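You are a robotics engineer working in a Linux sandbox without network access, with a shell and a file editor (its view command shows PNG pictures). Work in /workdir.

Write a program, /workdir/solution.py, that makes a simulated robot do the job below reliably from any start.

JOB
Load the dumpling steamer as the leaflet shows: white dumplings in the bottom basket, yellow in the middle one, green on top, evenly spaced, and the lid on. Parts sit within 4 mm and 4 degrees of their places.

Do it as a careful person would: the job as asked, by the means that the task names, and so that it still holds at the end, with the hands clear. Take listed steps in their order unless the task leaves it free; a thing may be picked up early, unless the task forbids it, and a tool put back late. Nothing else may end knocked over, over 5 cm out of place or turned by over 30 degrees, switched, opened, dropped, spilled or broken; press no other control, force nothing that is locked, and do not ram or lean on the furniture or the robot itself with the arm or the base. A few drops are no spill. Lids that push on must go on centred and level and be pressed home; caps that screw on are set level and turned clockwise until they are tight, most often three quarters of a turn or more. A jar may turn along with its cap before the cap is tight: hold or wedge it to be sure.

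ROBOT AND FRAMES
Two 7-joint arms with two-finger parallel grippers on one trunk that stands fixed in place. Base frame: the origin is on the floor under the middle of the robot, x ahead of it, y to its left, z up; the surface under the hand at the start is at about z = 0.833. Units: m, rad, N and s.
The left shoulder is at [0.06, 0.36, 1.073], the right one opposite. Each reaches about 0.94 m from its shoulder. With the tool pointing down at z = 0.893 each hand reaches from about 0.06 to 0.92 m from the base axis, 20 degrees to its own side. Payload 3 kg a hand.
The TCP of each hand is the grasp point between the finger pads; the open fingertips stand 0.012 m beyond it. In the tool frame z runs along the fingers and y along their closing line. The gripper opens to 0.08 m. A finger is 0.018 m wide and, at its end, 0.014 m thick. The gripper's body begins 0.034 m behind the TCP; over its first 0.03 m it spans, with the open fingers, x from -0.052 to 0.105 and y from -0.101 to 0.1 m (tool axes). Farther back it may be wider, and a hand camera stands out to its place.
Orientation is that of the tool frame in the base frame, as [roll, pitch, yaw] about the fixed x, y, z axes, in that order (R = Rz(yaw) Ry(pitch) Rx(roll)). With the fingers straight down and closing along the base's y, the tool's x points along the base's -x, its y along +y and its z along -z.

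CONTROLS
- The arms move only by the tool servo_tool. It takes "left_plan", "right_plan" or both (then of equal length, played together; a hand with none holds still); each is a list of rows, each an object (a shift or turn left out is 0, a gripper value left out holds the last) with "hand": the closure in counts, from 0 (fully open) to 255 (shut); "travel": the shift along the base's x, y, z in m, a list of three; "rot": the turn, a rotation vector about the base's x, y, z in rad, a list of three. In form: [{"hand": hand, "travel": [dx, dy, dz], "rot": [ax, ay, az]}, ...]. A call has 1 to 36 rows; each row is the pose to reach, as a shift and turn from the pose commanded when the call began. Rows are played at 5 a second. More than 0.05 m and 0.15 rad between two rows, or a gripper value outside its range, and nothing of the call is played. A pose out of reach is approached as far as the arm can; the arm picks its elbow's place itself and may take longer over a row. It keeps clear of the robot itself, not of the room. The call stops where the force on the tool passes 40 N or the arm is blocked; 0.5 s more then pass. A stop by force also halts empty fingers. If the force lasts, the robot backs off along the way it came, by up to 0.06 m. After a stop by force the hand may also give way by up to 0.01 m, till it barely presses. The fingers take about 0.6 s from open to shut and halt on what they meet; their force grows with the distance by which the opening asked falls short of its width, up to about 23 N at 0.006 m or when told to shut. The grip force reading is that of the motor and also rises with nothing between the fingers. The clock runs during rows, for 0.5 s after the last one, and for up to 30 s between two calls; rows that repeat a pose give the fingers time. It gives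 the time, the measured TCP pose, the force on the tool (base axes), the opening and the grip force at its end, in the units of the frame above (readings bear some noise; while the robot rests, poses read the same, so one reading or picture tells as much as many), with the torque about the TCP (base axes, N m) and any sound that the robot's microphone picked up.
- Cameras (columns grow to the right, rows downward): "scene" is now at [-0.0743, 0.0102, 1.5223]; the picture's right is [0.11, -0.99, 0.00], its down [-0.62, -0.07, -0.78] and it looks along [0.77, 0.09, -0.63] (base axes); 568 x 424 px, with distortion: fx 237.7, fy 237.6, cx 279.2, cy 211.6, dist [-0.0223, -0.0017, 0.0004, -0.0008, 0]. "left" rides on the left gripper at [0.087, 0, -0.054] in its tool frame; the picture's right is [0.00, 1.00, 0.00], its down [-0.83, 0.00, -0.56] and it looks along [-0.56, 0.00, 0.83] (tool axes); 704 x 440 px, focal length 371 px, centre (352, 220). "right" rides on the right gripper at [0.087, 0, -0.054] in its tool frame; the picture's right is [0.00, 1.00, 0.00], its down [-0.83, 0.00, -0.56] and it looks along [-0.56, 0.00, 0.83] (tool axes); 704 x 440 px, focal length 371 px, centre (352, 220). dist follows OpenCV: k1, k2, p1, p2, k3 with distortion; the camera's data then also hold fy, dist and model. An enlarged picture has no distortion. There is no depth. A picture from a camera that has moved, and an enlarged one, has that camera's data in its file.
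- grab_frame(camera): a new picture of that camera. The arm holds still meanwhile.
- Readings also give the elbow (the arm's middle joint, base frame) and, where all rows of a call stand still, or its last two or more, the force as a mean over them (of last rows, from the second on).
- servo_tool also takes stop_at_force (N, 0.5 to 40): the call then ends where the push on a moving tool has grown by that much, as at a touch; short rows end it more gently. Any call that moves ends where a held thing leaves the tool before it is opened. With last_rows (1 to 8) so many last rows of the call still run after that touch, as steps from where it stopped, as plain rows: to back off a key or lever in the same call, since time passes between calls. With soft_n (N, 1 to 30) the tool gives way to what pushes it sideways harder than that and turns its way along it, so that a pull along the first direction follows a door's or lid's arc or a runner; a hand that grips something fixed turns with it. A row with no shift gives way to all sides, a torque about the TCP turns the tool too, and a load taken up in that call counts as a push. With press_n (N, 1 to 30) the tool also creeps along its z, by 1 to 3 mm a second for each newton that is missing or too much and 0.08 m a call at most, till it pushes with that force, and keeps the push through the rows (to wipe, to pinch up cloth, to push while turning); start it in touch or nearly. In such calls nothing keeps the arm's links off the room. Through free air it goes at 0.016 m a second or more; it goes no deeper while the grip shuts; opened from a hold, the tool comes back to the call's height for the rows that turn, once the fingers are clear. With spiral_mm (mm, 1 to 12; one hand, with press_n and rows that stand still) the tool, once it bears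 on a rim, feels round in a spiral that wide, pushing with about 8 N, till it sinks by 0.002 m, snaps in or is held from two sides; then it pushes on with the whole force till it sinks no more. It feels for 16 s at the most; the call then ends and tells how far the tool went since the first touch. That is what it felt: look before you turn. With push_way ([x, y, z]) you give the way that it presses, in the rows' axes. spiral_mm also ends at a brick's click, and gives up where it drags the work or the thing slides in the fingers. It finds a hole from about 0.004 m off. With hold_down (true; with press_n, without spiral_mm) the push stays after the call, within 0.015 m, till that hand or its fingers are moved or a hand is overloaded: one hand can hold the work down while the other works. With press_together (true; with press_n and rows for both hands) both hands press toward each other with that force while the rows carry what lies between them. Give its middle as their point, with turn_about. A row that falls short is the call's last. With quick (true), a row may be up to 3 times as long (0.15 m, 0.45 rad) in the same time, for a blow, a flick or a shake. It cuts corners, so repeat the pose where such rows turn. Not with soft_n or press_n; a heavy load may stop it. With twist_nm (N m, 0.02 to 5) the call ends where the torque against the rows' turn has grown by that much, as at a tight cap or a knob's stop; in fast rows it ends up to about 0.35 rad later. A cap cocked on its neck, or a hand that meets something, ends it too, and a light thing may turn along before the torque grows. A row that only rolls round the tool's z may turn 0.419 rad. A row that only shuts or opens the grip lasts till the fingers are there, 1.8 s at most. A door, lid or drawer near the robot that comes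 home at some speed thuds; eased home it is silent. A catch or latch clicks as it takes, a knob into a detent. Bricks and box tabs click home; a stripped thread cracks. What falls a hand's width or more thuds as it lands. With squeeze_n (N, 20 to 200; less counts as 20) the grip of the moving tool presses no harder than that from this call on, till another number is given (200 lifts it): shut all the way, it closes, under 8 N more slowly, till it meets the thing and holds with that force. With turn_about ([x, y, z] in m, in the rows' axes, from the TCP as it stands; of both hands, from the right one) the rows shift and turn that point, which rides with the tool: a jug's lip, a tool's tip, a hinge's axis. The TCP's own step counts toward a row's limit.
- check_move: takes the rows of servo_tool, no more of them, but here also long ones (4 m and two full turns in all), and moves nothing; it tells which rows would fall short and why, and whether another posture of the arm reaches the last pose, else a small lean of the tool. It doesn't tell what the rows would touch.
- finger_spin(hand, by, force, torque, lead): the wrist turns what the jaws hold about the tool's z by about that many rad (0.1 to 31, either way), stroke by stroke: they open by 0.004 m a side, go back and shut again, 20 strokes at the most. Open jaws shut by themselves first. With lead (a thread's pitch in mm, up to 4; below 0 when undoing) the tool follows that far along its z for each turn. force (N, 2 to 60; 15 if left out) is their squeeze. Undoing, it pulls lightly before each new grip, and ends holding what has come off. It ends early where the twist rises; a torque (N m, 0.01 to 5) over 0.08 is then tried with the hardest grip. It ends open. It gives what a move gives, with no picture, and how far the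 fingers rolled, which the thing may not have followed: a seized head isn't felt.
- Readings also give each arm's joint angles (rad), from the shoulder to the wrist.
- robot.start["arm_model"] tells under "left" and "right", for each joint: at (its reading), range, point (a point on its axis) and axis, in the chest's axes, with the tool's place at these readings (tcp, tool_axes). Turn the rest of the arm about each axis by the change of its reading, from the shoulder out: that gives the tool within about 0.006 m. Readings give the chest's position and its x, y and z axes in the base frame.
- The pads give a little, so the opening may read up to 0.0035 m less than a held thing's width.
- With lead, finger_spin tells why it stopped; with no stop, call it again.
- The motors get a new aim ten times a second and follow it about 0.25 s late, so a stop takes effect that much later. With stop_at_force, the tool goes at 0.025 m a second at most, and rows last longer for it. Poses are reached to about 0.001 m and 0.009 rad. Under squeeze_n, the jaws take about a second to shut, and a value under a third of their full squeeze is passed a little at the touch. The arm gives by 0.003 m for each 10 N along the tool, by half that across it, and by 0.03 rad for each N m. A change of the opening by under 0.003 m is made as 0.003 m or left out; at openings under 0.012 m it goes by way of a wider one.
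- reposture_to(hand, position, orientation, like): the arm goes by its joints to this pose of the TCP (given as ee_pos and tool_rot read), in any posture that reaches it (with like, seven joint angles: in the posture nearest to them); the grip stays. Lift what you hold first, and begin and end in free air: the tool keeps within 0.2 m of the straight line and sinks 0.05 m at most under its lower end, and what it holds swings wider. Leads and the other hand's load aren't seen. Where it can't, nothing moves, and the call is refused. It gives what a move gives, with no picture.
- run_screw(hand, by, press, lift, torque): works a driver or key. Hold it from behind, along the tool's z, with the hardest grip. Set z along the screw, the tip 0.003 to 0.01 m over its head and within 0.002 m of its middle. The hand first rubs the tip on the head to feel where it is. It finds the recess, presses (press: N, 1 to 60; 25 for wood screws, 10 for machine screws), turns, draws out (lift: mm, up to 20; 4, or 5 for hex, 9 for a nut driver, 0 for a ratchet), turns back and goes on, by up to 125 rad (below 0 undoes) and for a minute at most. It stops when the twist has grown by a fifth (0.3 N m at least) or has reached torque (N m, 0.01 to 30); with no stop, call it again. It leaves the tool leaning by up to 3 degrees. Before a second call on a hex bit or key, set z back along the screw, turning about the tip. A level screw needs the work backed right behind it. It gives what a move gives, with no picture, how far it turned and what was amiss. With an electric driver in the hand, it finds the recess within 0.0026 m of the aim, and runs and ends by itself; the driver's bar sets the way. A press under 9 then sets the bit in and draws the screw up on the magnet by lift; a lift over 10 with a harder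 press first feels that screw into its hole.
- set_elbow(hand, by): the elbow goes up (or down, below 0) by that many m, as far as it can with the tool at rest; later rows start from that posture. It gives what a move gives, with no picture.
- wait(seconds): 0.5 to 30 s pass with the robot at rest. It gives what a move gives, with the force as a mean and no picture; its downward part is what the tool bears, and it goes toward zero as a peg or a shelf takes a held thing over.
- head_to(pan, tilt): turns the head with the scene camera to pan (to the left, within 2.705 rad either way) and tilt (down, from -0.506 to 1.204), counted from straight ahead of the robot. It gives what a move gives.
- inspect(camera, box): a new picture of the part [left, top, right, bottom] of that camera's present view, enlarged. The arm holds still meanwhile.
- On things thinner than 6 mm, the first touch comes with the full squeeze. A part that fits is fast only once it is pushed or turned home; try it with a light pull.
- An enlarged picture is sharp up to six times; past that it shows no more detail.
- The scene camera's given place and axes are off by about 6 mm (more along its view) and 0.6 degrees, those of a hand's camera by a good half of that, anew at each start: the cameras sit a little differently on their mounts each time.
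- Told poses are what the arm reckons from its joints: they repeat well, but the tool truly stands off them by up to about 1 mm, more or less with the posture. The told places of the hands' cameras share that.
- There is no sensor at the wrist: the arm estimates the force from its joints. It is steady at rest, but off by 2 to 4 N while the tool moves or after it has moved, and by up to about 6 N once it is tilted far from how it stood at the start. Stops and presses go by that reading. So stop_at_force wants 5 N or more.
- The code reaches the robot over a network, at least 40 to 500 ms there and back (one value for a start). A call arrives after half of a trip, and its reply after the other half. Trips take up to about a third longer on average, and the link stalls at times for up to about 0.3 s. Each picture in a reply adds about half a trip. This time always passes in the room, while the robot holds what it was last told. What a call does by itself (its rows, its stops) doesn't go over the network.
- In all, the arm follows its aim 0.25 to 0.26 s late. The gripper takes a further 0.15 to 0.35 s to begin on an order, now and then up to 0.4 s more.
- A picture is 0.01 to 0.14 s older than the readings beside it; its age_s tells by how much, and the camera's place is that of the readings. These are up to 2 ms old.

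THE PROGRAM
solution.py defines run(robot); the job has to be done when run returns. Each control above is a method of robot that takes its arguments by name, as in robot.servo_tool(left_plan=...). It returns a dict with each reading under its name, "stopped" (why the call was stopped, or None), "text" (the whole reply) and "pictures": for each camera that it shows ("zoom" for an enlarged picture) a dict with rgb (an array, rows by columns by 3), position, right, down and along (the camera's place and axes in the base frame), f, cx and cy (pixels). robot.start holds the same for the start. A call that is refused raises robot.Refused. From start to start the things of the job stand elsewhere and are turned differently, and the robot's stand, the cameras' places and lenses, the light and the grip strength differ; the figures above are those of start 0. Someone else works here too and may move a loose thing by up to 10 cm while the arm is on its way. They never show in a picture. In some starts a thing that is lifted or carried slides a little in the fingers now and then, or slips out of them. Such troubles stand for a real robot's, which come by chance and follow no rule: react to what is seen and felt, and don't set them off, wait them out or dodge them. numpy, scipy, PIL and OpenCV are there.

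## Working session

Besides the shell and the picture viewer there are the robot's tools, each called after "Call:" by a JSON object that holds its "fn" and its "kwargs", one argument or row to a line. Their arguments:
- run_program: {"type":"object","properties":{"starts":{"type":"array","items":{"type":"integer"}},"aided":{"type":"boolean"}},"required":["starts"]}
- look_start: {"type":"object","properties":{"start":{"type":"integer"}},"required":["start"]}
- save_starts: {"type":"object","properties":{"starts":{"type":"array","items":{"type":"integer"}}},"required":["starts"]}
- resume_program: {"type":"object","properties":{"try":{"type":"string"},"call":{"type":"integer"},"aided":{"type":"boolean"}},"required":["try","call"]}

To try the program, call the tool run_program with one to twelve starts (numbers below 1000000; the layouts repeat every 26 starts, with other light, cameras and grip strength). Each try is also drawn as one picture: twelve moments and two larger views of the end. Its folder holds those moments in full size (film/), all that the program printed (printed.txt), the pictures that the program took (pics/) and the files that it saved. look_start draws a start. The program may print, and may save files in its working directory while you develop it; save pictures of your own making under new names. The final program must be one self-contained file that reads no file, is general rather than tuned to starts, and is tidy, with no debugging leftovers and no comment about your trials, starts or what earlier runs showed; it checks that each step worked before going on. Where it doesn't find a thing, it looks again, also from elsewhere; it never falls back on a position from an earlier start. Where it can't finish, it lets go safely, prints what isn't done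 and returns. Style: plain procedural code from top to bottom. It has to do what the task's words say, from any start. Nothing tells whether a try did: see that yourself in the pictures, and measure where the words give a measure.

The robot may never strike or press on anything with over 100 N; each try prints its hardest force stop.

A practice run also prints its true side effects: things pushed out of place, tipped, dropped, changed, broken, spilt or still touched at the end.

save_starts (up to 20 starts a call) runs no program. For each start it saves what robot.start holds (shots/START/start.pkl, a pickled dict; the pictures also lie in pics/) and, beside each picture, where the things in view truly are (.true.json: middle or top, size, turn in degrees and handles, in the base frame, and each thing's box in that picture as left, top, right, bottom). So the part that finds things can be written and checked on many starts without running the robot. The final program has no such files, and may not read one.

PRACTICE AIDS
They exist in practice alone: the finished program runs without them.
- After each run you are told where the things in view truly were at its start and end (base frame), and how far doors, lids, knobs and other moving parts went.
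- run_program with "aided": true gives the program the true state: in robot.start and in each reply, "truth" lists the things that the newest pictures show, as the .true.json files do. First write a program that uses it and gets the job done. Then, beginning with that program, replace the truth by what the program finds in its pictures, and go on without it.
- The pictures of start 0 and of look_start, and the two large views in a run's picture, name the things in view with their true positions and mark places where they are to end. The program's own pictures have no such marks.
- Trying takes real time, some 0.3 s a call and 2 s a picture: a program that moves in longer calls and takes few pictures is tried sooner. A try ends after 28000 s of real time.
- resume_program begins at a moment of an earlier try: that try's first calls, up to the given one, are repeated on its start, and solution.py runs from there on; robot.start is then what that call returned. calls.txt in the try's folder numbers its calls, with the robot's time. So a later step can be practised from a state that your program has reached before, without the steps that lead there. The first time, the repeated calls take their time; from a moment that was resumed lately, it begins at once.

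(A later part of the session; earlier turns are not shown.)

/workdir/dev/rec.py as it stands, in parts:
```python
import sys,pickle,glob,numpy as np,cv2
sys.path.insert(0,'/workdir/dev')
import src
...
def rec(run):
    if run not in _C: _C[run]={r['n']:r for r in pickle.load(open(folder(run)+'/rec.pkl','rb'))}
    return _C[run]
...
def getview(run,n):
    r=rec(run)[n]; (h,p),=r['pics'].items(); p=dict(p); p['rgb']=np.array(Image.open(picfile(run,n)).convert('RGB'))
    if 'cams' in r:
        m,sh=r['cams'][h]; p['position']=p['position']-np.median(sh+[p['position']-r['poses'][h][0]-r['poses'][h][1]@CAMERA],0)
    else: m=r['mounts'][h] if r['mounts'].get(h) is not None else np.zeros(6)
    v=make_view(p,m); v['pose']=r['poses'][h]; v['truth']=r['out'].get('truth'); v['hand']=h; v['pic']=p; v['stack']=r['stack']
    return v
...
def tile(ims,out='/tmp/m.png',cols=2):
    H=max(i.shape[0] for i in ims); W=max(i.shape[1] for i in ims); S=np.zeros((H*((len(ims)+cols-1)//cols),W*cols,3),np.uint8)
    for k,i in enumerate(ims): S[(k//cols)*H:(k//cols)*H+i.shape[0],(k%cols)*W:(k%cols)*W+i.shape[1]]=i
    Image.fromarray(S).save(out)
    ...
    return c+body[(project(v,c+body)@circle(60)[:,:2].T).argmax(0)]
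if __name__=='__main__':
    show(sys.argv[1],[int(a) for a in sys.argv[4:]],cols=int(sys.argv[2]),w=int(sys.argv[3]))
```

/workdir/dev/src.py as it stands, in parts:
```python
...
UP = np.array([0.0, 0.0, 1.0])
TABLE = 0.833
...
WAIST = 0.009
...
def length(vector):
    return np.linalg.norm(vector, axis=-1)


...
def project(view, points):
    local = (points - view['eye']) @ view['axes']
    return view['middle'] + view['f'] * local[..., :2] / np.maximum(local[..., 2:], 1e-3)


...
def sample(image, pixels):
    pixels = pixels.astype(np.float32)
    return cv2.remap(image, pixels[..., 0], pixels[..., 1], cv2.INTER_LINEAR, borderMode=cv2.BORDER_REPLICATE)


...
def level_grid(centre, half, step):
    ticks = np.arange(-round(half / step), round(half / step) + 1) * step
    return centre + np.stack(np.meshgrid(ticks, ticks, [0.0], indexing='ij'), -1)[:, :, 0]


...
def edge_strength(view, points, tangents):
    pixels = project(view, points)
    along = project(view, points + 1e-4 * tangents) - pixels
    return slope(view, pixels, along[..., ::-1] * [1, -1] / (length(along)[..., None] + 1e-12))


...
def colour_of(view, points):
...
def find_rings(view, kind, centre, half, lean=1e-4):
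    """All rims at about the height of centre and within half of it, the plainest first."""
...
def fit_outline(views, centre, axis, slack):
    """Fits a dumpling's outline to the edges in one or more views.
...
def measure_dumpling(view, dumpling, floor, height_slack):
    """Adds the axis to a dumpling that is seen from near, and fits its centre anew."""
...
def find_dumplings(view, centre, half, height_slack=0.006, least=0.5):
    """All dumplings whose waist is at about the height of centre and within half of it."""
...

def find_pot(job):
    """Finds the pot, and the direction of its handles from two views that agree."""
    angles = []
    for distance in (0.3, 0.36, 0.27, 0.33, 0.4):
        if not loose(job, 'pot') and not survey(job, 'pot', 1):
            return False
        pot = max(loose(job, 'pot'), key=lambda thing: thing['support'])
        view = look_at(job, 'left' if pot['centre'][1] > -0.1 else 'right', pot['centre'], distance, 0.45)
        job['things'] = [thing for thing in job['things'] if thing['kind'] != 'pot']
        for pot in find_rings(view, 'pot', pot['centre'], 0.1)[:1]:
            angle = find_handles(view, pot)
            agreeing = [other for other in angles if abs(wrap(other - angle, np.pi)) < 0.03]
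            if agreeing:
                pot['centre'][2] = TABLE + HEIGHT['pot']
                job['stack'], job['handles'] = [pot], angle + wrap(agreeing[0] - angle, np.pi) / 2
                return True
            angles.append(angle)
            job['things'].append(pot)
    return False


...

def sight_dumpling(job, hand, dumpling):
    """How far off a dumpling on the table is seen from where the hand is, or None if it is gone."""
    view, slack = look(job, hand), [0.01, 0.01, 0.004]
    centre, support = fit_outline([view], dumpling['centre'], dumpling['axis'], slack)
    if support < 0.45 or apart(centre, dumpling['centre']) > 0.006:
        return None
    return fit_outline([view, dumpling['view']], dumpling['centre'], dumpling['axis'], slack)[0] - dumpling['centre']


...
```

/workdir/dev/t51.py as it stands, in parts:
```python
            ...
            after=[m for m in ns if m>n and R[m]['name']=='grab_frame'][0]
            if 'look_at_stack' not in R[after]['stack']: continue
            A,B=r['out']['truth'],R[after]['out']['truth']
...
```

```bash
cd /workdir && export OMP_NUM_THREADS=1 OPENBLAS_NUM_THREADS=1 && cat > dev/t52.py <<'E'
import sys,glob; sys.path.insert(0,'/workdir/dev')
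from rec import *
def scores(view, pot, step=0.25, h=0.019):
    corners = np.array([(0.073, 0.0203), (0.087, 0.0185), (0.0915, 0.013), (0.0915, -0.013), (0.087, -0.0185),(0.073, -0.0203)]) @ [1, 1j]
    along = np.repeat(np.diff(corners)[::2], 10)
    wire = np.repeat(corners[::2], 10) + along * np.tile(np.linspace(0, 1, 10), 3)
    wire = wire + 1j * along / abs(along) * np.linspace(-0.003, 0.003, 7)[:, None]
    angles = np.radians(np.arange(-90, 270, step))
    points, tangents = [np.exp(1j * angles)[:, None] * flat.ravel() for flat in (wire, along + 0 * wire)]
    power = edge_strength(view, pot['centre'] + np.dstack([points.real, points.imag, 0 * points.real - h]),
                          np.dstack([tangents.real, tangents.imag, 0 * tangents.real]) / abs(tangents)[..., None])
    return np.degrees(angles[:len(angles)//2]),(power / (power + 0.04)).mean(1).reshape(2, -1)
if __name__=='__main__':
  E=[];ims=[]
  for d in sorted(glob.glob('/workdir/runs/024*')+glob.glob('/workdir/runs/025*')):
    run=d.split('/')[-1].replace('_start','_'); R=rec(run); out=run.ljust(7)
    first=[n for n,r in R.items() if r['pics'] and r['stack']==['find_pot']]
    later=[n for n,r in R.items() if r['pics'] and 'look_at_stack' in r['stack']][:1]
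    for n in first+later:
        v=getview(run,n); T=[t for t in v['truth'] if 'pot' in t['name']][0]
        pot=find_rings(v,'pot',np.r_[T['centre'][:2],0.903],0.1)[0]
        a,s=scores(v,pot); i=s.sum(0).argmax(); w=abs(a-a[i])<5
        e=[a[w][x[w].argmax()] for x in s]
        sl=v['eye']-pot['centre']
        out+=' | %5.2f (%5.2f %5.2f → %5.2f) s %.2f %.2f az %4.0f'%(a[i],*e,np.mean(e),s[0,i],s[1,i],np.degrees(np.arctan2(sl[1],sl[0])))
        E.append((a[i],np.mean(e),n in later))
        if run in('025_39','024_22'): ims.append(np.array(Image.fromarray(v['rgb'].astype(np.uint8)).resize((470,294))))
    print(out)
  E=np.array(E); print(E[E[:,2]==0].std(0),E[E[:,2]==1].std(0)); tile(ims,cols=3)
E
python dev/t52.py
```

```text
024_10  |  0.00 ( 0.75  0.00 →  0.38) s 0.48 0.68 az  163 | -0.50 (-0.75  0.25 → -0.25) s 0.53 0.67 az  162 |  0.25 ( 0.00  0.25 →  0.12) s 0.59 0.74 az -132
024_14  |  1.00 ( 1.25  1.00 →  1.12) s 0.43 0.64 az  160 | -0.50 (-0.25  0.25 →  0.00) s 0.49 0.67 az  160 |  0.00 ( 0.25  0.00 →  0.12) s 0.58 0.72 az -119
024_15  |  0.00 (-2.00  0.25 → -0.88) s 0.44 0.63 az  159 |  1.00 ( 1.50  1.00 →  1.25) s 0.49 0.66 az  160 |  0.00 ( 0.00  0.00 →  0.00) s 0.61 0.72 az -118
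024_17  | -0.75 (-1.25 -0.75 → -1.00) s 0.42 0.61 az  149 | -0.25 (-2.50 -0.25 → -1.38) s 0.41 0.61 az  149 | -0.25 (-0.25 -0.25 → -0.25) s 0.55 0.70 az -125
024_19  | -0.50 (-1.50 -0.50 → -1.00) s 0.48 0.71 az  161 | -0.25 ( 0.75 -0.25 →  0.25) s 0.51 0.72 az  161 |  0.00 ( 0.00  0.00 →  0.00) s 0.65 0.81 az -132
024_22  |  1.50 ( 2.00  0.75 →  1.38) s 0.47 0.66 az  160 |  0.25 ( 0.75  0.25 →  0.50) s 0.52 0.67 az  162 |  0.75 ( 0.50  0.75 →  0.62) s 0.61 0.74 az -124
024_24  |  0.50 ( 0.25  0.50 →  0.38) s 0.50 0.64 az  149 |  0.50 ( 1.00 -0.25 →  0.38) s 0.49 0.64 az  149 |  0.00 (-0.25  0.00 → -0.12) s 0.59 0.74 az -130
024_4   | -0.25 ( 1.25 -0.25 →  0.50) s 0.48 0.69 az  172 | -0.25 ( 0.75 -0.25 →  0.25) s 0.53 0.73 az  171 |  0.00 ( 0.00 -0.50 → -0.25) s 0.67 0.73 az -102
024_8   | -0.50 ( 0.25 -0.50 → -0.12) s 0.49 0.66 az  152 |  0.25 (-0.50  0.25 → -0.12) s 0.50 0.63 az  151 | -0.25 (-0.25 -0.25 → -0.25) s 0.61 0.73 az -138
024_9   |  0.50 (-0.25  0.00 → -0.12) s 0.48 0.63 az  161 |  0.25 (-1.00  0.25 → -0.38) s 0.48 0.65 az  160 |  0.25 ( 0.25  0.25 →  0.25) s 0.59 0.68 az -126
025_26  | -0.50 ( 1.00 -0.50 →  0.25) s 0.49 0.65 az  161 | -0.75 (-1.50 -0.50 → -1.00) s 0.52 0.67 az  161 |  0.00 ( 0.00  0.00 →  0.00) s 0.62 0.73 az -123
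025_27  |  0.00 (-0.25  0.00 → -0.12) s 0.53 0.66 az  151 |  0.25 ( 1.25  0.25 →  0.75) s 0.51 0.69 az  150 |  0.25 ( 0.25  0.00 →  0.12) s 0.61 0.72 az -131
025_28  |  0.75 ( 0.75  0.75 →  0.75) s 0.50 0.66 az  150 |  0.50 ( 0.75 -0.25 →  0.25) s 0.55 0.67 az  151 |  0.00 ( 0.50  0.00 →  0.25) s 0.60 0.76 az -136
025_29  |  0.25 ( 2.25  0.25 →  1.25) s 0.48 0.70 az  170 |  0.25 ( 1.25  0.25 →  0.75) s 0.52 0.70 az  171 |  0.25 ( 0.00 -0.25 → -0.12) s 0.63 0.71 az -111
025_31  |  0.00 (-0.25  0.00 → -0.12) s 0.49 0.68 az  171 | -0.75 ( 1.00  0.00 →  0.50) s 0.56 0.70 az  171 |  0.00 ( 0.00  0.25 →  0.12) s 0.64 0.67 az -103
025_32  |  0.25 ( 1.50  0.00 →  0.75) s 0.43 0.62 az  150 |  0.25 ( 1.00  0.25 →  0.62) s 0.46 0.61 az  151 |  0.25 ( 0.25  0.25 →  0.25) s 0.55 0.64 az -145
025_33  |  0.50 ( 1.50 -0.25 →  0.63) s 0.45 0.67 az  150 |  0.25 ( 1.25  0.25 →  0.75) s 0.50 0.64 az  150 |  0.00 ( 0.00  0.00 →  0.00) s 0.63 0.75 az -128
025_37  | -0.75 ( 0.75 -0.75 →  0.00) s 0.47 0.67 az  152 | -0.75 ( 0.75 -0.50 →  0.13) s 0.47 0.64 az  151 |  0.00 (-0.25  0.00 → -0.12) s 0.59 0.75 az -146
025_38  | -0.25 ( 1.00 -0.25 →  0.38) s 0.46 0.69 az  161 | -0.75 ( 0.00 -0.75 → -0.38) s 0.53 0.66 az  160 | -0.25 (-0.25 -0.25 → -0.25) s 0.61 0.74 az -123
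025_39  |  0.50 ( 2.00  0.50 →  1.25) s 0.47 0.66 az  151 |  1.75 ( 1.75  1.00 →  1.38) s 0.50 0.68 az  151 |  0.50 ( 1.00  0.25 →  0.62) s 0.60 0.76 az -136
025_42  |  1.00 (-1.50 -0.25 → -0.88) s 0.48 0.66 az  161 | -0.25 (-2.00 -0.50 → -1.25) s 0.49 0.69 az  161 |  0.00 ( 0.00 -0.50 → -0.25) s 0.61 0.69 az -108
025_44  |  0.50 (-2.25  0.50 → -0.88) s 0.48 0.70 az  161 | -0.25 (-1.75  0.50 → -0.62) s 0.50 0.69 az  160 |  0.25 ( 0.25  1.00 →  0.62) s 0.63 0.74 az -121
[0.6009 0.7321 0.    ] [0.2329 0.2763 0.    ]
```

View /tmp/m.png

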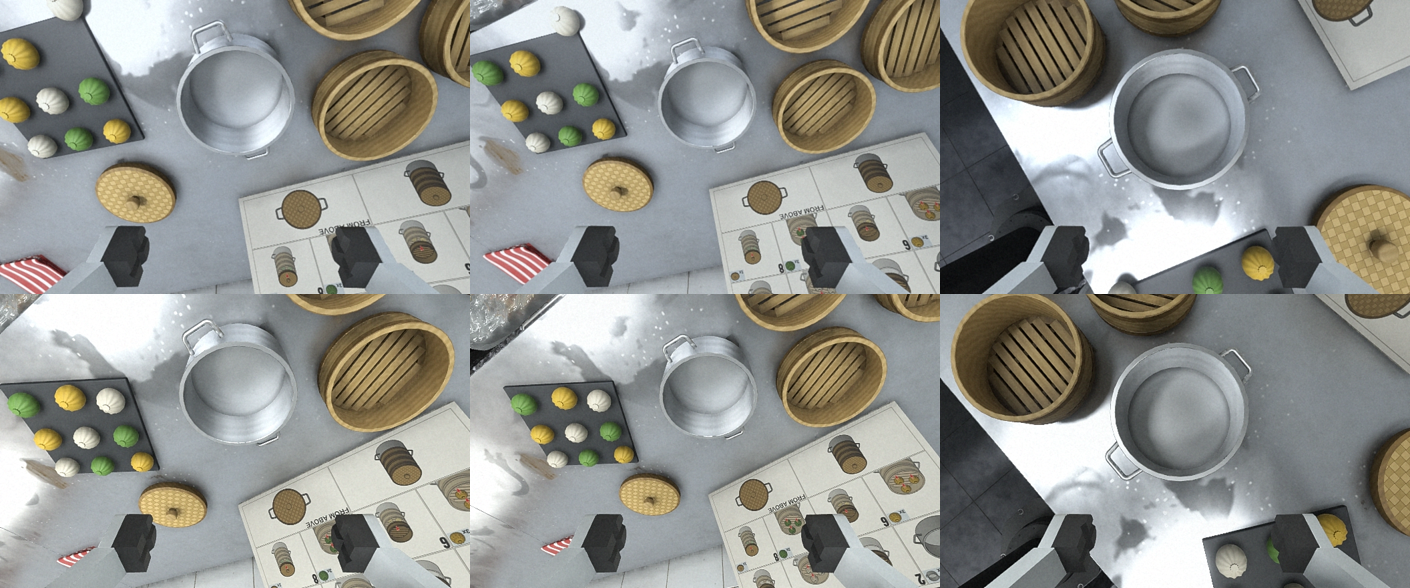

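```bash
cd /workdir && for r in 27 39; do echo == $r; grep -B9 -A3 "> put_back" runs/025_start$r/log.txt | cut -c1-210; done; echo; grep -v "\. servo\|\. grab\|\. wait" runs/025_start39/log.txt | grep "None\|False\|carry_d\|> survey" | grep -v "carry_part\|level_cam" | cut -c1-200 | head -40
```

```text
== 27
273  517.0         . servo left 10 [0.7798 0.395  0.8741] -25/0 open 30.2 ff 0.0 F [ 0.9 -0.2 -0.5]   
273  517.0     < lower -0.0004 cpu 0.0
274  518.6     . servo left 1 [0.7805 0.3949 0.8748] -25/-0 open 5.2 ff 39.0 F [ 0.5 -0.2  0.2]   
275  519.9       . servo left 3 [0.7807 0.3951 0.8947] -25/-0 open 5.2 ff 39.0 F [ 0.6 -0.7 -0.8]   
275  519.9     < holding True cpu 0.0
276  522.3         . servo left 11 [0.7809 0.3956 1.0407] -25/-0 open 0.0 ff 29.2 F [ 1.  -0.9  0.3] STOP stopped in row 9 (left hand): the held thing left the tool;   ['heard: thud']
276  522.3         < holding False cpu 0.0
276  522.3       < move False cpu 0.0
276  522.3     < travel False cpu 0.0
276  522.3     > put_back  left ([0.7805 0.3949 0.8748], -25/-0) 0.0300
277  523.2           . servo left 1 [0.7808 0.3955 1.0407] -25/-0 open 0.0 ff 29.2 F [ 1.  -0.9  0.3]   
278  525.2           . servo left 6 [0.7804 0.3941 0.9253] -25/0 open 0.0 ff 29.2 F [ 1.1 -0.2  1.3]   
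278  525.2       < holding False cpu 0.0
== 39
504 1103.2         . servo right 11 [ 0.9418 -0.2523  0.8751] 170/-44 open 41.3 ff 0.1 F [-2.2  0.1  0.9]   
504 1103.2     < lower -0.0005 cpu 0.0
505 1104.7     . servo right 1 [ 0.9418 -0.2523  0.8752] 170/-44 open 23.1 ff 25.4 F [-1.7  0.2  1.3]   
506 1106.2       . servo right 3 [ 0.9418 -0.252   0.8947] 170/-44 open 23.1 ff 25.0 F [-0.8 -0.4 -2.1]   
506 1106.2     < holding True cpu 0.0
507 1107.7         . servo right 13 [ 0.9421 -0.2522  0.9538] 170/-44 open 0.0 ff 13.5 F [-2.  -0.2 -1.2] STOP stopped in row 4 (right hand): the held thing left the tool;  
507 1107.7         < holding False cpu 0.0
507 1107.7       < move False cpu 0.0
507 1107.7     < travel False cpu 0.0
507 1107.7     > put_back  right ([ 0.9418 -0.2523  0.8752], 170/-44) 0.0420
508 1108.7           . servo right 1 [ 0.9421 -0.2522  0.9538] 170/-44 open 0.0 ff 12.8 F [-1.8  0.  -0.8]   
509 1110.0           . servo right 2 [ 0.9413 -0.2524  0.9254] 170/-44 open 0.0 ff 13.4 F [-1.4  0.7  0.3]   
509 1110.0       < holding False cpu 0.0

  2    0.0   > survey  pot 1
  7    8.2         = whi(0.698,-0.164) gre(0.759,-0.197) yel(0.817,-0.215) pot(0.762,0.016) bas(0.743,0.338) bas(0.665,0.180) bas(0.840,0.182) None
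 13   17.9 > survey  basket 3
 15   20.8       = whi(0.697,-0.162) bas(0.742,0.338) bas(0.665,0.181) bas(0.840,0.182) gre(0.759,-0.197) yel(0.817,-0.215) None
 15   20.8 > survey  lid 1
 18   29.6       = whi(0.694,-0.162) whi(0.724,-0.252) gre(0.635,-0.281) gre(0.757,-0.192) yel(0.694,-0.311) yel(0.816,-0.212) gre(0.787,-0.283) whi(0.753,-0.341) bas(0.841,0.180) lid(0.944,-0.252) ba
 32   67.5   > survey  basket 1
 35   71.8         = whi(0.695,-0.164) bas(0.664,0.179) bas(0.743,0.336) bas(0.840,0.179) whi(0.724,-0.252) gre(0.635,-0.281) gre(0.757,-0.192) yel(0.694,-0.311) yel(0.816,-0.212) gre(0.787,-0.283) wh
 63  129.2   > survey  white 3
 70  148.9   > carry_dumpling  PLAN right <white [ 0.7222 -0.2512  0.8502] lean 0.0 sup 0.97 crown 0.33> [err [ 0.2 -0.2  0.2] yaw -77.0 tilt 0] pick 10/-4 put 30/-4 depth 0.0075 merit -0.0011 target 
 88  181.8   < carry_dumpling True cpu 0.4
 88  181.8   > look_at_stack  right None 1
 96  204.4   > carry_dumpling  PLAN left <white [ 0.6932 -0.1614  0.8505] lean 0.0 sup 0.97 crown 0.64> [err [0.2 0.6 0.5] yaw -117.0 tilt 0] pick -65/11 put -25/11 depth 0.0105 merit -0.0027 target [
114  237.4   < carry_dumpling True cpu 0.4
114  237.4   > look_at_stack  left None 2
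122  257.1   < plan_dumpling PLAN right <white [ 0.7475 -0.3401  0.8587] lean 179.0 sup 0.90 crown 0.21> [err [-3.5 -0.1  8.7] yaw -37.0 tilt 0] pick -10/35 put 140/-56 depth 0.0060 merit 0.0000 targe
122  257.1   > carry_dumpling  PLAN right <white [ 0.7475 -0.3401  0.8587] lean 179.0 sup 0.90 crown 0.21> [err [-3.5 -0.1  8.7] yaw -37.0 tilt 0] pick -10/35 put 140/-56 depth 0.0060 merit 0.0000 tar
141  291.3   < carry_dumpling True cpu 0.3
141  291.3   > look_at_stack  right None 2
144  294.9   > survey  white 1
160  341.7   < look_closely None cpu 0.5
160  341.7   > look_at_stack  left None 2
163  345.9   > survey  white 1
188  416.7   < survey False cpu 10.3
188  416.7   > look_at_stack  left None 2
191  425.6   > survey  white 1
203  461.6   < plan_dumpling PLAN left <white [ 0.6217 -0.1359  0.8513] lean 179.0 sup 0.53 crown 0.24> [err [ 4.7 -2.9  5.3] yaw 56.0 tilt 87] pick 130/-56 put 35/35 depth 0.0060 merit 0.0000 target 
203  461.6   > carry_dumpling  PLAN left <white [ 0.6217 -0.1359  0.8513] lean 179.0 sup 0.53 crown 0.24> [err [ 4.7 -2.9  5.3] yaw 56.0 tilt 87] pick 130/-56 put 35/35 depth 0.0060 merit 0.0000 targe
227  523.7   < carry_dumpling True cpu 0.4
227  523.7   > look_at_stack  left None 2
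233  542.8   > survey  white 1
241  568.4   > carry_dumpling  PLAN left <white [0.6175 0.1345 0.8415] lean 0.0 sup 0.82 crown 0.68> [err [ 0.5 -0.5 -0.5] yaw 8.0 tilt 0] pick -20/-8 put -90/-8 depth 0.0090 merit -0.0014 target [0.7
260  601.6   < carry_dumpling True cpu 0.4
260  601.6   > look_at_stack  left None 3
263  605.7   > survey  basket 1
295  677.3   > survey  yellow 3
302  696.5   > carry_dumpling  PLAN right <yellow [ 0.8101 -0.2121  0.8499] lean 0.0 sup 0.97 crown 0.77> [err [ 0.1 -1.1 -0.1] yaw -31.0 tilt 0] pick 10/-4 put 30/-4 depth 0.0075 merit -0.0021 target
320  729.6   < carry_dumpling True cpu 0.3
320  729.6   > look_at_stack  right None 1
329  754.0   > carry_dumpling  PLAN left <yellow [ 0.6603 -0.2085  0.8502] lean 0.0 sup 0.97 crown 0.62> [err [0.3 0.5 0.2] yaw 37.0 tilt 0] pick -45/11 put -25/11 depth 0.0105 merit -0.0031 target [ 
```

```bash
cd /workdir && export OMP_NUM_THREADS=1 && awk '$1>=117 && $1<=232' runs/025_start39/log.txt | grep -v "\. servo\|\. wait\|park\|look_at_stack\|= <\|holding" | cut -c1-170 | grep -v "= whi\|= bas\|= gre\|= yel" | head -50; python - <<'E'
import sys; sys.path.insert(0,'/workdir/dev')
from rec import *
R=rec('025_39'); ims=[]
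for n,r in R.items():
    if r['pics'] and 117<n<242 and ('look_closely' in r['stack'] or 'sight_dumpling' in r['stack']):
        v=getview('025_39',n)
        T=[t for t in v['truth'] if 'white' in t['name'] and t['centre'][2]<0.9]
        if not T: continue
        t=T[0]; u=project(v,np.array(t['centre'])).astype(int)
        im=cv2.getRectSubPix(v['rgb'].astype(np.uint8),(160,160),(float(u[0]),float(u[1]))); im=cv2.resize(im,None,fx=2,fy=2,interpolation=cv2.INTER_CUBIC)
        cv2.putText(im,'%d t%d'%(n,t['tilt']),(5,20),0,0.6,(255,0,0),2); ims.append(im)
tile(ims,cols=4)
E
```

```text
117  243.2     . grab_frame {'camera': 'left'}
117  243.2   < plan_dumpling PLAN right <white [ 0.7507 -0.3401  0.8511] lean 0.0 sup 0.87> [err [-0.3 -0.1  1.1] yaw -37.0 tilt 0] pick -0/8 put 90/8 depth 0.0090 merit 
117  243.2   > look_closely  right <white [ 0.7507 -0.3401  0.8511] lean 0.0 sup 0.87> [err [-0.3 -0.1  1.1] yaw -37.0 tilt 0] 0
122  257.1     . grab_frame {'camera': 'right'}
122  257.1   < look_closely <white [ 0.7475 -0.3401  0.8587] lean 179.0 sup 0.90 crown 0.21> [err [-3.5 -0.1  8.7] yaw -37.0 tilt 0] cpu 0.8
122  257.1   < plan_dumpling PLAN right <white [ 0.7475 -0.3401  0.8587] lean 179.0 sup 0.90 crown 0.21> [err [-3.5 -0.1  8.7] yaw -37.0 tilt 0] pick -10/35 put 140/-56 d
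122  257.1   > carry_dumpling  PLAN right <white [ 0.7475 -0.3401  0.8587] lean 179.0 sup 0.90 crown 0.21> [err [-3.5 -0.1  8.7] yaw -37.0 tilt 0] pick -10/35 put 140/-56
126  264.0       . grab_frame {'camera': 'right'}
126  264.0     < sight_dumpling [ 0.0029 -0.0002 -0.0067] cpu 0.1
128  268.5     < lower 0.0008 cpu 0.0
130  271.2     < grip_gently True cpu 0.0
132  273.2       . grab_frame {'camera': 'right'}
137  283.7       . grab_frame {'camera': 'right'}
139  288.0     < lower 0.0004 cpu 0.0
141  291.3   < carry_dumpling True cpu 0.3
144  294.9     . grab_frame {'camera': 'right'}
144  294.9   > survey  white 1
147  303.0     . grab_frame {'camera': 'right'}
150  312.1     . grab_frame {'camera': 'left'}
153  322.5     . grab_frame {'camera': 'right'}
153  322.5   < survey True cpu 4.3
153  322.5   < plan_dumpling PLAN left <white [ 0.6232 -0.1388  0.8478] lean 0.0 sup 0.88> [err [ 6.2 -5.8  1.8] yaw 56.0 tilt 87] pick -65/-8 put -90/-8 depth 0.0090 mer
153  322.5   > look_closely  left <white [ 0.6232 -0.1388  0.8478] lean 0.0 sup 0.88> [err [ 6.2 -5.8  1.8] yaw 56.0 tilt 87] 0
157  337.0     . grab_frame {'camera': 'left'}
160  341.7     . grab_frame {'camera': 'left'}
160  341.7   < look_closely None cpu 0.5
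163  345.9     . grab_frame {'camera': 'left'}
163  345.9   > survey  white 1
167  357.5     . grab_frame {'camera': 'right'}
170  366.7     . grab_frame {'camera': 'left'}
173  376.3     . grab_frame {'camera': 'right'}
176  386.8     . grab_frame {'camera': 'left'}
179  394.9     . grab_frame {'camera': 'right'}
182  401.7     . grab_frame {'camera': 'left'}
185  409.2     . grab_frame {'camera': 'right'}
188  416.7     . grab_frame {'camera': 'left'}
188  416.7   < survey False cpu 10.3
191  425.6     . grab_frame {'camera': 'left'}
191  425.6   > survey  white 1
195  437.4     . grab_frame {'camera': 'right'}
195  437.4   < survey True cpu 1.3
195  437.4   < plan_dumpling PLAN left <white [ 0.6219 -0.1372  0.8496] lean 0.0 sup 0.71> [err [ 4.9 -4.2  3.6] yaw 56.0 tilt 87] pick -50/-8 put -90/-8 depth 0.0090 mer
195  437.4   > look_closely  left <white [ 0.6219 -0.1372  0.8496] lean 0.0 sup 0.71> [err [ 4.9 -4.2  3.6] yaw 56.0 tilt 87] 2
199  450.2     . grab_frame {'camera': 'left'}
203  461.6     . grab_frame {'camera': 'left'}
203  461.6   < look_closely <white [ 0.6217 -0.1359  0.8513] lean 179.0 sup 0.53 crown 0.24> [err [ 4.7 -2.9  5.3] yaw 56.0 tilt 87] cpu 0.9
203  461.6   < plan_dumpling PLAN left <white [ 0.6217 -0.1359  0.8513] lean 179.0 sup 0.53 crown 0.24> [err [ 4.7 -2.9  5.3] yaw 56.0 tilt 87] pick 130/-56 put 35/35 dep
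203  461.6   > carry_dumpling  PLAN left <white [ 0.6217 -0.1359  0.8513] lean 179.0 sup 0.53 crown 0.24> [err [ 4.7 -2.9  5.3] yaw 56.0 tilt 87] pick 130/-56 put 35/35 d
208  480.5         . reposture_to {'hand': 'left', 'position': [0.44, 0.6, 1.17], 'orientation': [3.141592653589793, 0.0, 3.141592653589793], 'like': [-0.5, -0.35, 0.0, 2
212  492.1       . grab_frame {'camera': 'left'}
```

View /tmp/m.png

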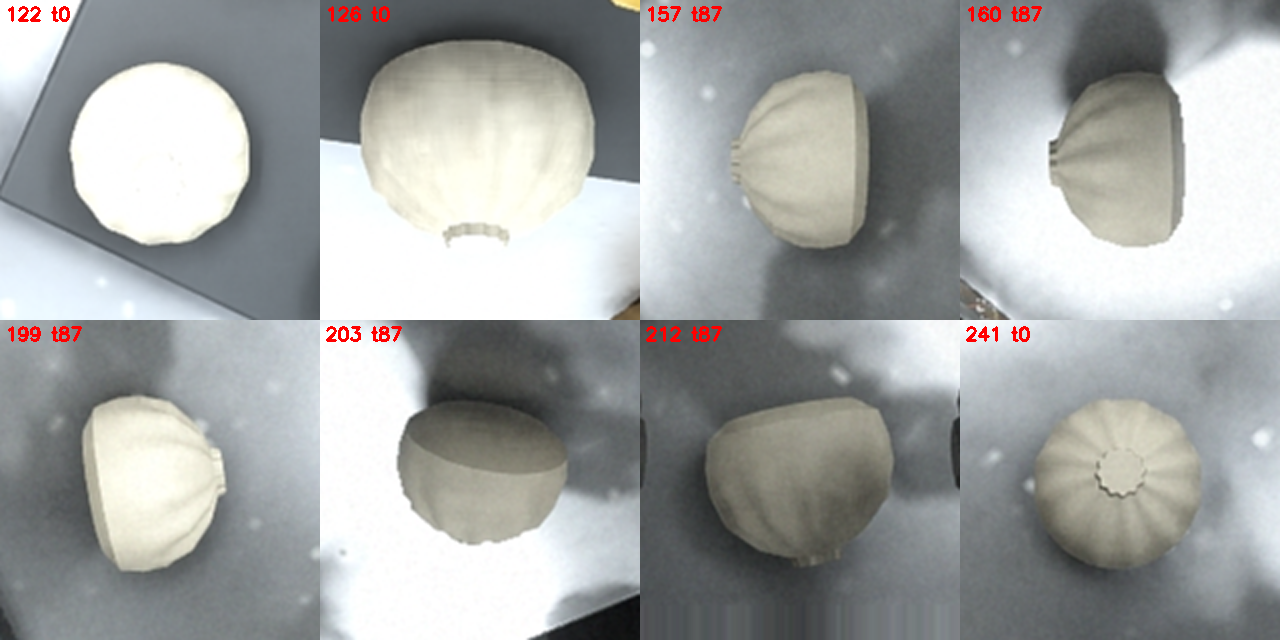

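```bash
cd /workdir && export OMP_NUM_THREADS=1 && ls dev | tr '\n' ' '; cat > dev/t53.py <<'E'
import sys,glob,os; sys.path.insert(0,'/workdir/dev')
from rec import *
for d in sorted(glob.glob('/workdir/runs/0*')):
    if not os.path.exists(d+'/rec.pkl'): continue
    run=d.split('/')[-1].replace('_start','_'); R=rec(run); L=[]
    for n,r in R.items():
        if r['pics']:
            p=list(r['pics'].values())[0]
            for t in r['out'].get('truth') or []:
                c=np.array(t['centre'])
                if 'dumpling' in t['name'] and 'board' not in t['name'] and t['tilt']>30 and c[2]<0.87 and length(c-p['position'])<0.24: L.append('%d:%s%d'%(n,t['name'][0],t['tilt']))
    if L: print(run,len(L),' '.join(L[:12]))
E
python dev/t53.py; python - <<'E'
import sys; sys.path.insert(0,'/workdir/dev')
from rec import *
for n in (157,160,199,203):
    v=getview('025_39',n); t=[t for t in v['truth'] if 'white' in t['name'] and t['centre'][2]<0.9][0]; c=np.array(t['centre'])
    print(n,t,colour_of(v,c+level_grid(np.zeros(3),0.008,0.002)@v['axes'].T),np.median(sample(v['log'],project(v,c+level_grid(np.zeros(3),0.008,0.002)).reshape(1,-1,2))[0],0))
    print('  ',[(d['kind'],d['centre'],round(d['support'],2)) for d in find_dumplings(v,np.r_[c[:2],TABLE+WAIST+0.005],0.05)], fit_outline([v],np.r_[c[:2],TABLE+0.014],UP,[0.01,0.01,0.006]))
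    d={'centre':fit_outline([v],np.r_[c[:2],TABLE+0.014],UP,[0.01,0.01,0.006])[0]}; measure_dumpling(v,d,TABLE,0.006); print('  ',d['centre'],d['axis'],d['support'],d['crown'])
E
```

```text
data.py dres.pkl ed.py mk.sh mounts.pkl mounts2.pkl plot.py rec.py score.py see.py src.py src_v1.py src_v2.py src_v3.py src_v4.py t1.py t10.py t11.py t12.py t13.py t14.pkl t14.py t15.pkl t15.py t16.py t17.py t18.py t19.py t2.py t20.py t21.py t22.py t23.py t24.py t25.py t26.py t27.py t28.py t29.pkl t29.py t3.py t30.py t31.py t32.py t33.py t34.pkl t34.py t35.py t36.py t37.py t38.py t4.py t40.py t41.py t42.py t43.py t44.py t45.py t46.py t47.py t48.py t49.py t5.py t50.py t51.py t52.py t6.py t7.py t8.py t9.py views.pkl wl.sh wrap.py x1.py x2.py x3.py x4.py x_jolt.py 018_2 1 354:w144
019_0 30 60:w138 60:y138 60:g138 63:w138 63:y138 63:g138 66:w138 66:y138 66:g138 66:g138 69:w138 69:y138
019_12 19 60:w87 60:g180 63:w87 63:g180 64:w87 64:g180 65:w87 65:g180 67:w87 67:g138 67:g180 70:g138
019_13 28 60:w144 60:w138 60:y138 60:y138 63:w144 63:w138 63:y138 63:y138 66:w144 66:w138 66:y138 69:w144
019_3 2 62:g138 65:g138
019_5 2 60:y138 63:y138
019_7 2 60:w137 63:w137
022_0 3 242:w144 246:w144 250:w144
022_5 33 86:w144 89:w144 92:w144 103:w144 107:w144 111:w144 125:w137 136:w137 140:w137 202:w137 207:w137 236:w87
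025_39 5 157:w87 160:w87 199:w87 203:w87 212:w87
157 {'name': 'white dumpling', 'centre': [0.617, -0.133, 0.851], 'size': [0.037, 0.037, 0.028], 'yaw': 56.0, 'tilt': 87, 'foot_top_z': [0.826, 0.877]} white [0.4651 0.4249 0.3422]
   [('yellow', array([ 0.6602, -0.2088,  0.8508]), np.float64(0.89))] (array([ 0.6208, -0.1363,  0.8507]), np.float64(0.49226190674633874))
   [ 0.62   -0.136   0.8515] [ 0.6061 -0.2511 -0.7547] 0.5759980796049872 0.285929255964711
160 {'name': 'white dumpling', 'centre': [0.617, -0.133, 0.851], 'size': [0.037, 0.037, 0.028], 'yaw': 56.0, 'tilt': 87, 'foot_top_z': [0.826, 0.877]} white [0.345  0.3084 0.2275]
   [] (array([ 0.6193, -0.1356,  0.8502]), np.float64(0.5034453433987995))
   [ 0.6201 -0.1354  0.8515] [ 0.2511 -0.6061 -0.7547] 0.5286872012176409 0.3009472021606029
199 {'name': 'white dumpling', 'centre': [0.617, -0.133, 0.851], 'size': [0.037, 0.037, 0.028], 'yaw': 56.0, 'tilt': 87, 'foot_top_z': [0.826, 0.877]} white [0.5266 0.4803 0.4017]
   [('yellow', array([ 0.6614, -0.2096,  0.8505]), np.float64(0.89))] (array([ 0.6207, -0.1356,  0.8465]), np.float64(0.5132179927369527))
   [ 0.6208 -0.1366  0.8515] [ 0.5682 -0.328  -0.7547] 0.5783018331762796 0.2527290293887776
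203 {'name': 'white dumpling', 'centre': [0.617, -0.133, 0.851], 'size': [0.037, 0.037, 0.028], 'yaw': 56.0, 'tilt': 87, 'foot_top_z': [0.826, 0.877]} white [0.1835 0.1365 0.0273]
   [('white', array([ 0.6209, -0.1354,  0.8498]), np.float64(0.58))] (array([ 0.6209, -0.1354,  0.8497]), np.float64(0.5796372926156523))
   [ 0.6217 -0.1359  0.8513] [ 0.0067  0.0161 -0.9998] 0.5405356183437389 0.2423586624077282
```

```bash
cd /workdir && for k in "= <white" "< look_closely <white" "= <yellow" "< look_closely <yellow" "= <green" "< look_closely <green"; do echo -n "$k: "; grep -h "$k" runs/02[45]*/log.txt | grep "tilt 0" | sed -E 's/.*crown ([-0-9.]+).*/\1/' | grep -v "<" | sort -n | awk '{a[NR]=$1} END{printf "n=%d lowest:",NR; for(i=1;i<=10;i++) printf " %s",a[i]; print " median",a[int(NR/2)]}'; done; python dev/score.py 024 025 | sed -E 's/rings.*\| parts/parts/'; cat dev/x3.py | head -60
```

```text
= <white: n=211 lowest: 0.43 0.43 0.43 0.44 0.44 0.45 0.46 0.46 0.47 0.47 median 0.58
< look_closely <white: n=74 lowest: 0.19 0.21 0.33 0.38 0.47 0.48 0.48 0.48 0.50 0.54 median 0.67
= <yellow: n=203 lowest: 0.36 0.38 0.38 0.38 0.39 0.39 0.40 0.40 0.41 0.41 median 0.51
< look_closely <yellow: n=69 lowest: 0.48 0.51 0.53 0.54 0.56 0.56 0.57 0.57 0.58 0.58 median 0.69
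= <green: n=208 lowest: 0.39 0.39 0.39 0.40 0.40 0.41 0.41 0.41 0.41 0.42 median 0.55
< look_closely <green: n=68 lowest: 0.40 0.48 0.49 0.50 0.50 0.51 0.53 0.53 0.54 0.55 median 0.68
024_start4      parts 5 dumps 10 surveys 11 short 0 back 0 false 0 none 0 tb 0
024_start8      parts 5 dumps 9 surveys 10 short 0 back 0 false 0 none 0 tb 0
024_start9      parts 4 dumps 10 surveys 11 short 0 back 0 false 0 none 0 tb 0
024_start10     parts 4 dumps 9 surveys 10 short 0 back 0 false 0 none 0 tb 0
024_start14     parts 4 dumps 10 surveys 11 short 0 back 0 false 0 none 0 tb 0
024_start15     parts 4 dumps 10 surveys 11 short 0 back 1 false 0 none 0 tb 0
024_start17     parts 4 dumps 9 surveys 10 short 0 back 0 false 0 none 0 tb 0
024_start19     parts 5 dumps 15 surveys 14 short 0 back 0 false 0 none 0 tb 0
024_start22     parts 4 dumps 11 surveys 12 short 0 back 0 false 0 none 0 tb 0
024_start24     parts 4 dumps 9 surveys 10 short 0 back 0 false 0 none 0 tb 0
025_start26     parts 4 dumps 10 surveys 11 short 0 back 0 false 0 none 1 tb 0
025_start27     parts 5 dumps 10 surveys 12 short 0 back 1 false 1 none 0 tb 0
025_start28     parts 4 dumps 9 surveys 10 short 0 back 0 false 0 none 0 tb 0
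025_start29     parts 5 dumps 10 surveys 12 short 0 back 0 false 0 none 1 tb 0
025_start31     parts 4 dumps 9 surveys 11 short 0 back 0 false 0 none 1 tb 0
025_start32     parts 5 dumps 13 surveys 14 short 0 back 0 false 0 none 0 tb 0
025_start33     parts 4 dumps 10 surveys 11 short 0 back 0 false 0 none 1 tb 0
025_start37     parts 4 dumps 9 surveys 10 short 0 back 0 false 0 none 0 tb 0
025_start38     parts 4 dumps 9 surveys 11 short 0 back 0 false 0 none 1 tb 0
025_start39     parts 5 dumps 11 surveys 15 short 0 back 1 false 1 none 1 tb 0
025_start42     parts 1 dumps 9 surveys 13 short 0 back 0 false 0 none 0 tb 0
025_start44     parts 4 dumps 10 surveys 11 short 0 back 0 false 0 none 0 tb 0


_X = {'drops': 0, 'calls': 0, 'armed': True}
_holding, _stack_part, _carry = holding, stack_part, carry_dumpling
def stack_part(job, kind):
    _X['calls'] += 1
    return _X['calls'] == 1 and _stack_part(job, kind)
def carry_dumpling(job, plan):
    r = _carry(job, plan)
    if r and plan['final']: _X['armed'] = True
    T = [t for t in job['robot'].grab_frame(camera=plan['hand'])['truth'] if 'white' in t['name']]
    _log('      WHITE', [(t['centre'], t['tilt']) for t in T])
    return r
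def holding(job, hand):
    if job['load']['kind'] == 'white' and _X['armed'] and _X['drops'] < 3:
        _X['armed'] = False; _X['drops'] += 1
        here, facing = pose(job, hand); pot = job['stack'][0]['centre']
        spot = np.array([0.70, pot[1] - 0.17 - 0.02 * _X['drops'], 0.965])
        travel(job, hand, spot, facing @ turn([0, 0.75, 0]))
        set_opening(job, hand, 0.046); set_opening(job, hand, 0.035); _log('DROPPED')
    return _holding(job, hand)
```

```bash
cd /workdir && grep -B3 -A14 "crown 0.19" runs/02[45]*/log.txt | grep -v "\. servo" | cut -c6-220 | head -12; grep -v "\. servo\|\. grab\|\. wait" runs/024_start19/log.txt | grep "carry_dumpling" | grep ">" | cut -c1-230
```

```text
025_start26/log.txt-123  218.7     . grab_frame {'camera': 'right'}
025_start26/log.txt:123  218.7   < look_closely <white [ 0.7286 -0.1876  0.859 ] lean 179.0 sup 0.84 crown 0.19> [err [-3.4 -0.6  9. ] yaw -10.0 tilt 0] cpu 0.8
025_start26/log.txt:123  218.7   < plan_dumpling PLAN left <white [ 0.7286 -0.1876  0.859 ] lean 179.0 sup 0.84 crown 0.19> [err [-3.4 -0.6  9. ] yaw -10.0 tilt 0] pick -45/35 put 35/-56 depth 0.0060 merit 0.0000 ta
025_start26/log.txt:123  218.7   > carry_dumpling  PLAN left <white [ 0.7286 -0.1876  0.859 ] lean 179.0 sup 0.84 crown 0.19> [err [-3.4 -0.6  9. ] yaw -10.0 tilt 0] pick -45/35 put 35/-56 depth 0.0060 merit 0.0000 
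025_start26/log.txt-124  222.1       > park  right
025_start26/log.txt-126  228.9       < park True cpu 0.0
025_start26/log.txt-129  235.8       . grab_frame {'camera': 'left'}
025_start26/log.txt-129  235.8     < sight_dumpling None cpu 0.1
025_start26/log.txt-129  235.8   < carry_dumpling False cpu 0.1
025_start26/log.txt-129  235.8   > look_at_stack  left None 2
025_start26/log.txt-132  241.7     . grab_frame {'camera': 'left'}
 71  159.6   > carry_dumpling  PLAN left <white [ 0.6335 -0.0574  0.8476] lean 27.4 sup 0.91 crown 0.62> [err [ 3.5 -0.4  0.6] yaw 154.0 tilt 29] pick -0/23 put 30/-4 depth 0.0075 merit -0.0019 target [0.7781 0.0975 0.916 ] final 
 95  204.5   > carry_dumpling  PLAN left <white [ 0.7319 -0.1456  0.8493] lean 0.0 sup 0.97 crown 0.72> [err [-1.1  0.4 -0.7] yaw -51.0 tilt 0] pick -40/14 put -30/14 depth 0.0105 merit -0.0055 target [0.837  0.0973 0.916 ] final 
121  262.0   > carry_dumpling  PLAN right <white [ 0.7977 -0.2127  0.8506] lean 0.0 sup 0.97 crown 0.60> [err [-0.3  0.3  0.6] yaw -11.0 tilt 0] pick 30/0 put 30/0 depth 0.0060 merit -0.0000 target [ 0.6678 -0.005   0.842 ] final 
141  301.4   > carry_dumpling  PLAN left <white [0.8405 0.0961 0.915 ] lean 0.0 sup 0.80 crown 0.58> [err [ 0.5  0.1 -1. ] yaw -40.0 tilt 0] pick -30/11 put -25/11 depth 0.0105 merit -0.0047 target [0.839  0.0979 0.916 ] final Tru
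173  376.3   > carry_dumpling  PLAN left <white [ 0.6676 -0.0058  0.8414] lean 0.0 sup 0.94 crown 0.75> [err [-0.4 -0.8 -0.6] yaw -11.0 tilt 0] pick -40/-4 put -90/-4 depth 0.0060 merit -0.0024 target [0.8082 0.1484 0.916 ] final 
253  539.5   > carry_dumpling  PLAN left <yellow [ 0.668  -0.1442  0.8493] lean 0.0 sup 0.97 crown 0.72> [err [ 1.   0.8 -0.7] yaw -91.0 tilt 0] pick -40/4 put -150/4 depth 0.0075 merit -0.0016 target [0.7772 0.0972 0.965 ] final 
279  594.9   > carry_dumpling  PLAN right <yellow [ 0.7317 -0.2121  0.8501] lean 0.0 sup 0.97 crown 0.58> [err [-0.3 -0.1  0.1] yaw -51.0 tilt 0] pick 10/0 put 30/0 depth 0.0060 merit -0.0000 target [ 0.6769 -0.0047  0.842 ] final
307  654.8   > carry_dumpling  PLAN left <yellow [ 0.6762 -0.0062  0.8407] lean 0.0 sup 0.97 crown 0.72> [err [-0.8 -1.2 -1.3] yaw -32.0 tilt 0] pick -25/11 put -25/11 depth 0.0105 merit -0.0030 target [0.8377 0.0978 0.965 ] final
334  709.5   > carry_dumpling  PLAN right <yellow [ 0.7997 -0.081   0.8504] lean 0.0 sup 0.97 crown 0.56> [err [-0.3 -0.   0.4] yaw -11.0 tilt 0] pick 30/4 put 30/4 depth 0.0060 merit -0.0002 target [ 0.6768 -0.0046  0.842 ] final
363  773.5   > carry_dumpling  PLAN left <yellow [ 0.6758 -0.0058  0.8406] lean 0.0 sup 0.97 crown 0.72> [err [-0.2 -0.8 -1.4] yaw -11.0 tilt 0] pick -5/-4 put -90/-4 depth 0.0060 merit -0.0035 target [0.8079 0.1486 0.965 ] final 
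426  915.8   > carry_dumpling  PLAN left <green [ 0.6652 -0.2105  0.8491] lean 0.0 sup 0.96 crown 0.74> [err [-0.8  0.5 -0.9] yaw -91.0 tilt 0] pick -45/14 put -20/14 depth 0.0105 merit -0.0042 target [0.8365 0.0974 1.014 ] final 
447  958.0   > carry_dumpling  PLAN left <green [0.8377 0.0954 1.0131] lean 0.0 sup 0.80 crown 0.61> [err [-2.3 -0.6 -0.9] yaw -65.0 tilt 0] pick -30/11 put -25/11 depth 0.0105 merit -0.0079 target [0.8362 0.0973 1.014 ] final Tru
471 1001.5   > carry_dumpling  PLAN left <green [ 0.7332 -0.0797  0.8495] lean 0.0 sup 0.96 crown 0.69> [err [-0.8  0.3 -0.5] yaw -51.0 tilt 0] pick -35/4 put -150/4 depth 0.0060 merit -0.0053 target [0.7776 0.0975 1.014 ] final T
497 1056.8   > carry_dumpling  PLAN right <green [ 0.7988 -0.1468  0.8499] lean 0.0 sup 0.93 crown 0.54> [err [-0.2  0.2 -0.1] yaw -11.0 tilt 0] pick 15/0 put 25/0 depth 0.0060 merit -0.0000 target [ 0.6659 -0.0749  0.85  ] final 
525 1119.0   > carry_dumpling  PLAN left <green [ 0.6648 -0.0752  0.8495] lean 0.0 sup 0.96 crown 0.65> [err [-1.2 -0.2 -0.5] yaw -1.0 tilt 0] pick -35/-4 put -90/-4 depth 0.0060 merit -0.0049 target [0.8084 0.1488 1.014 ] final T
```

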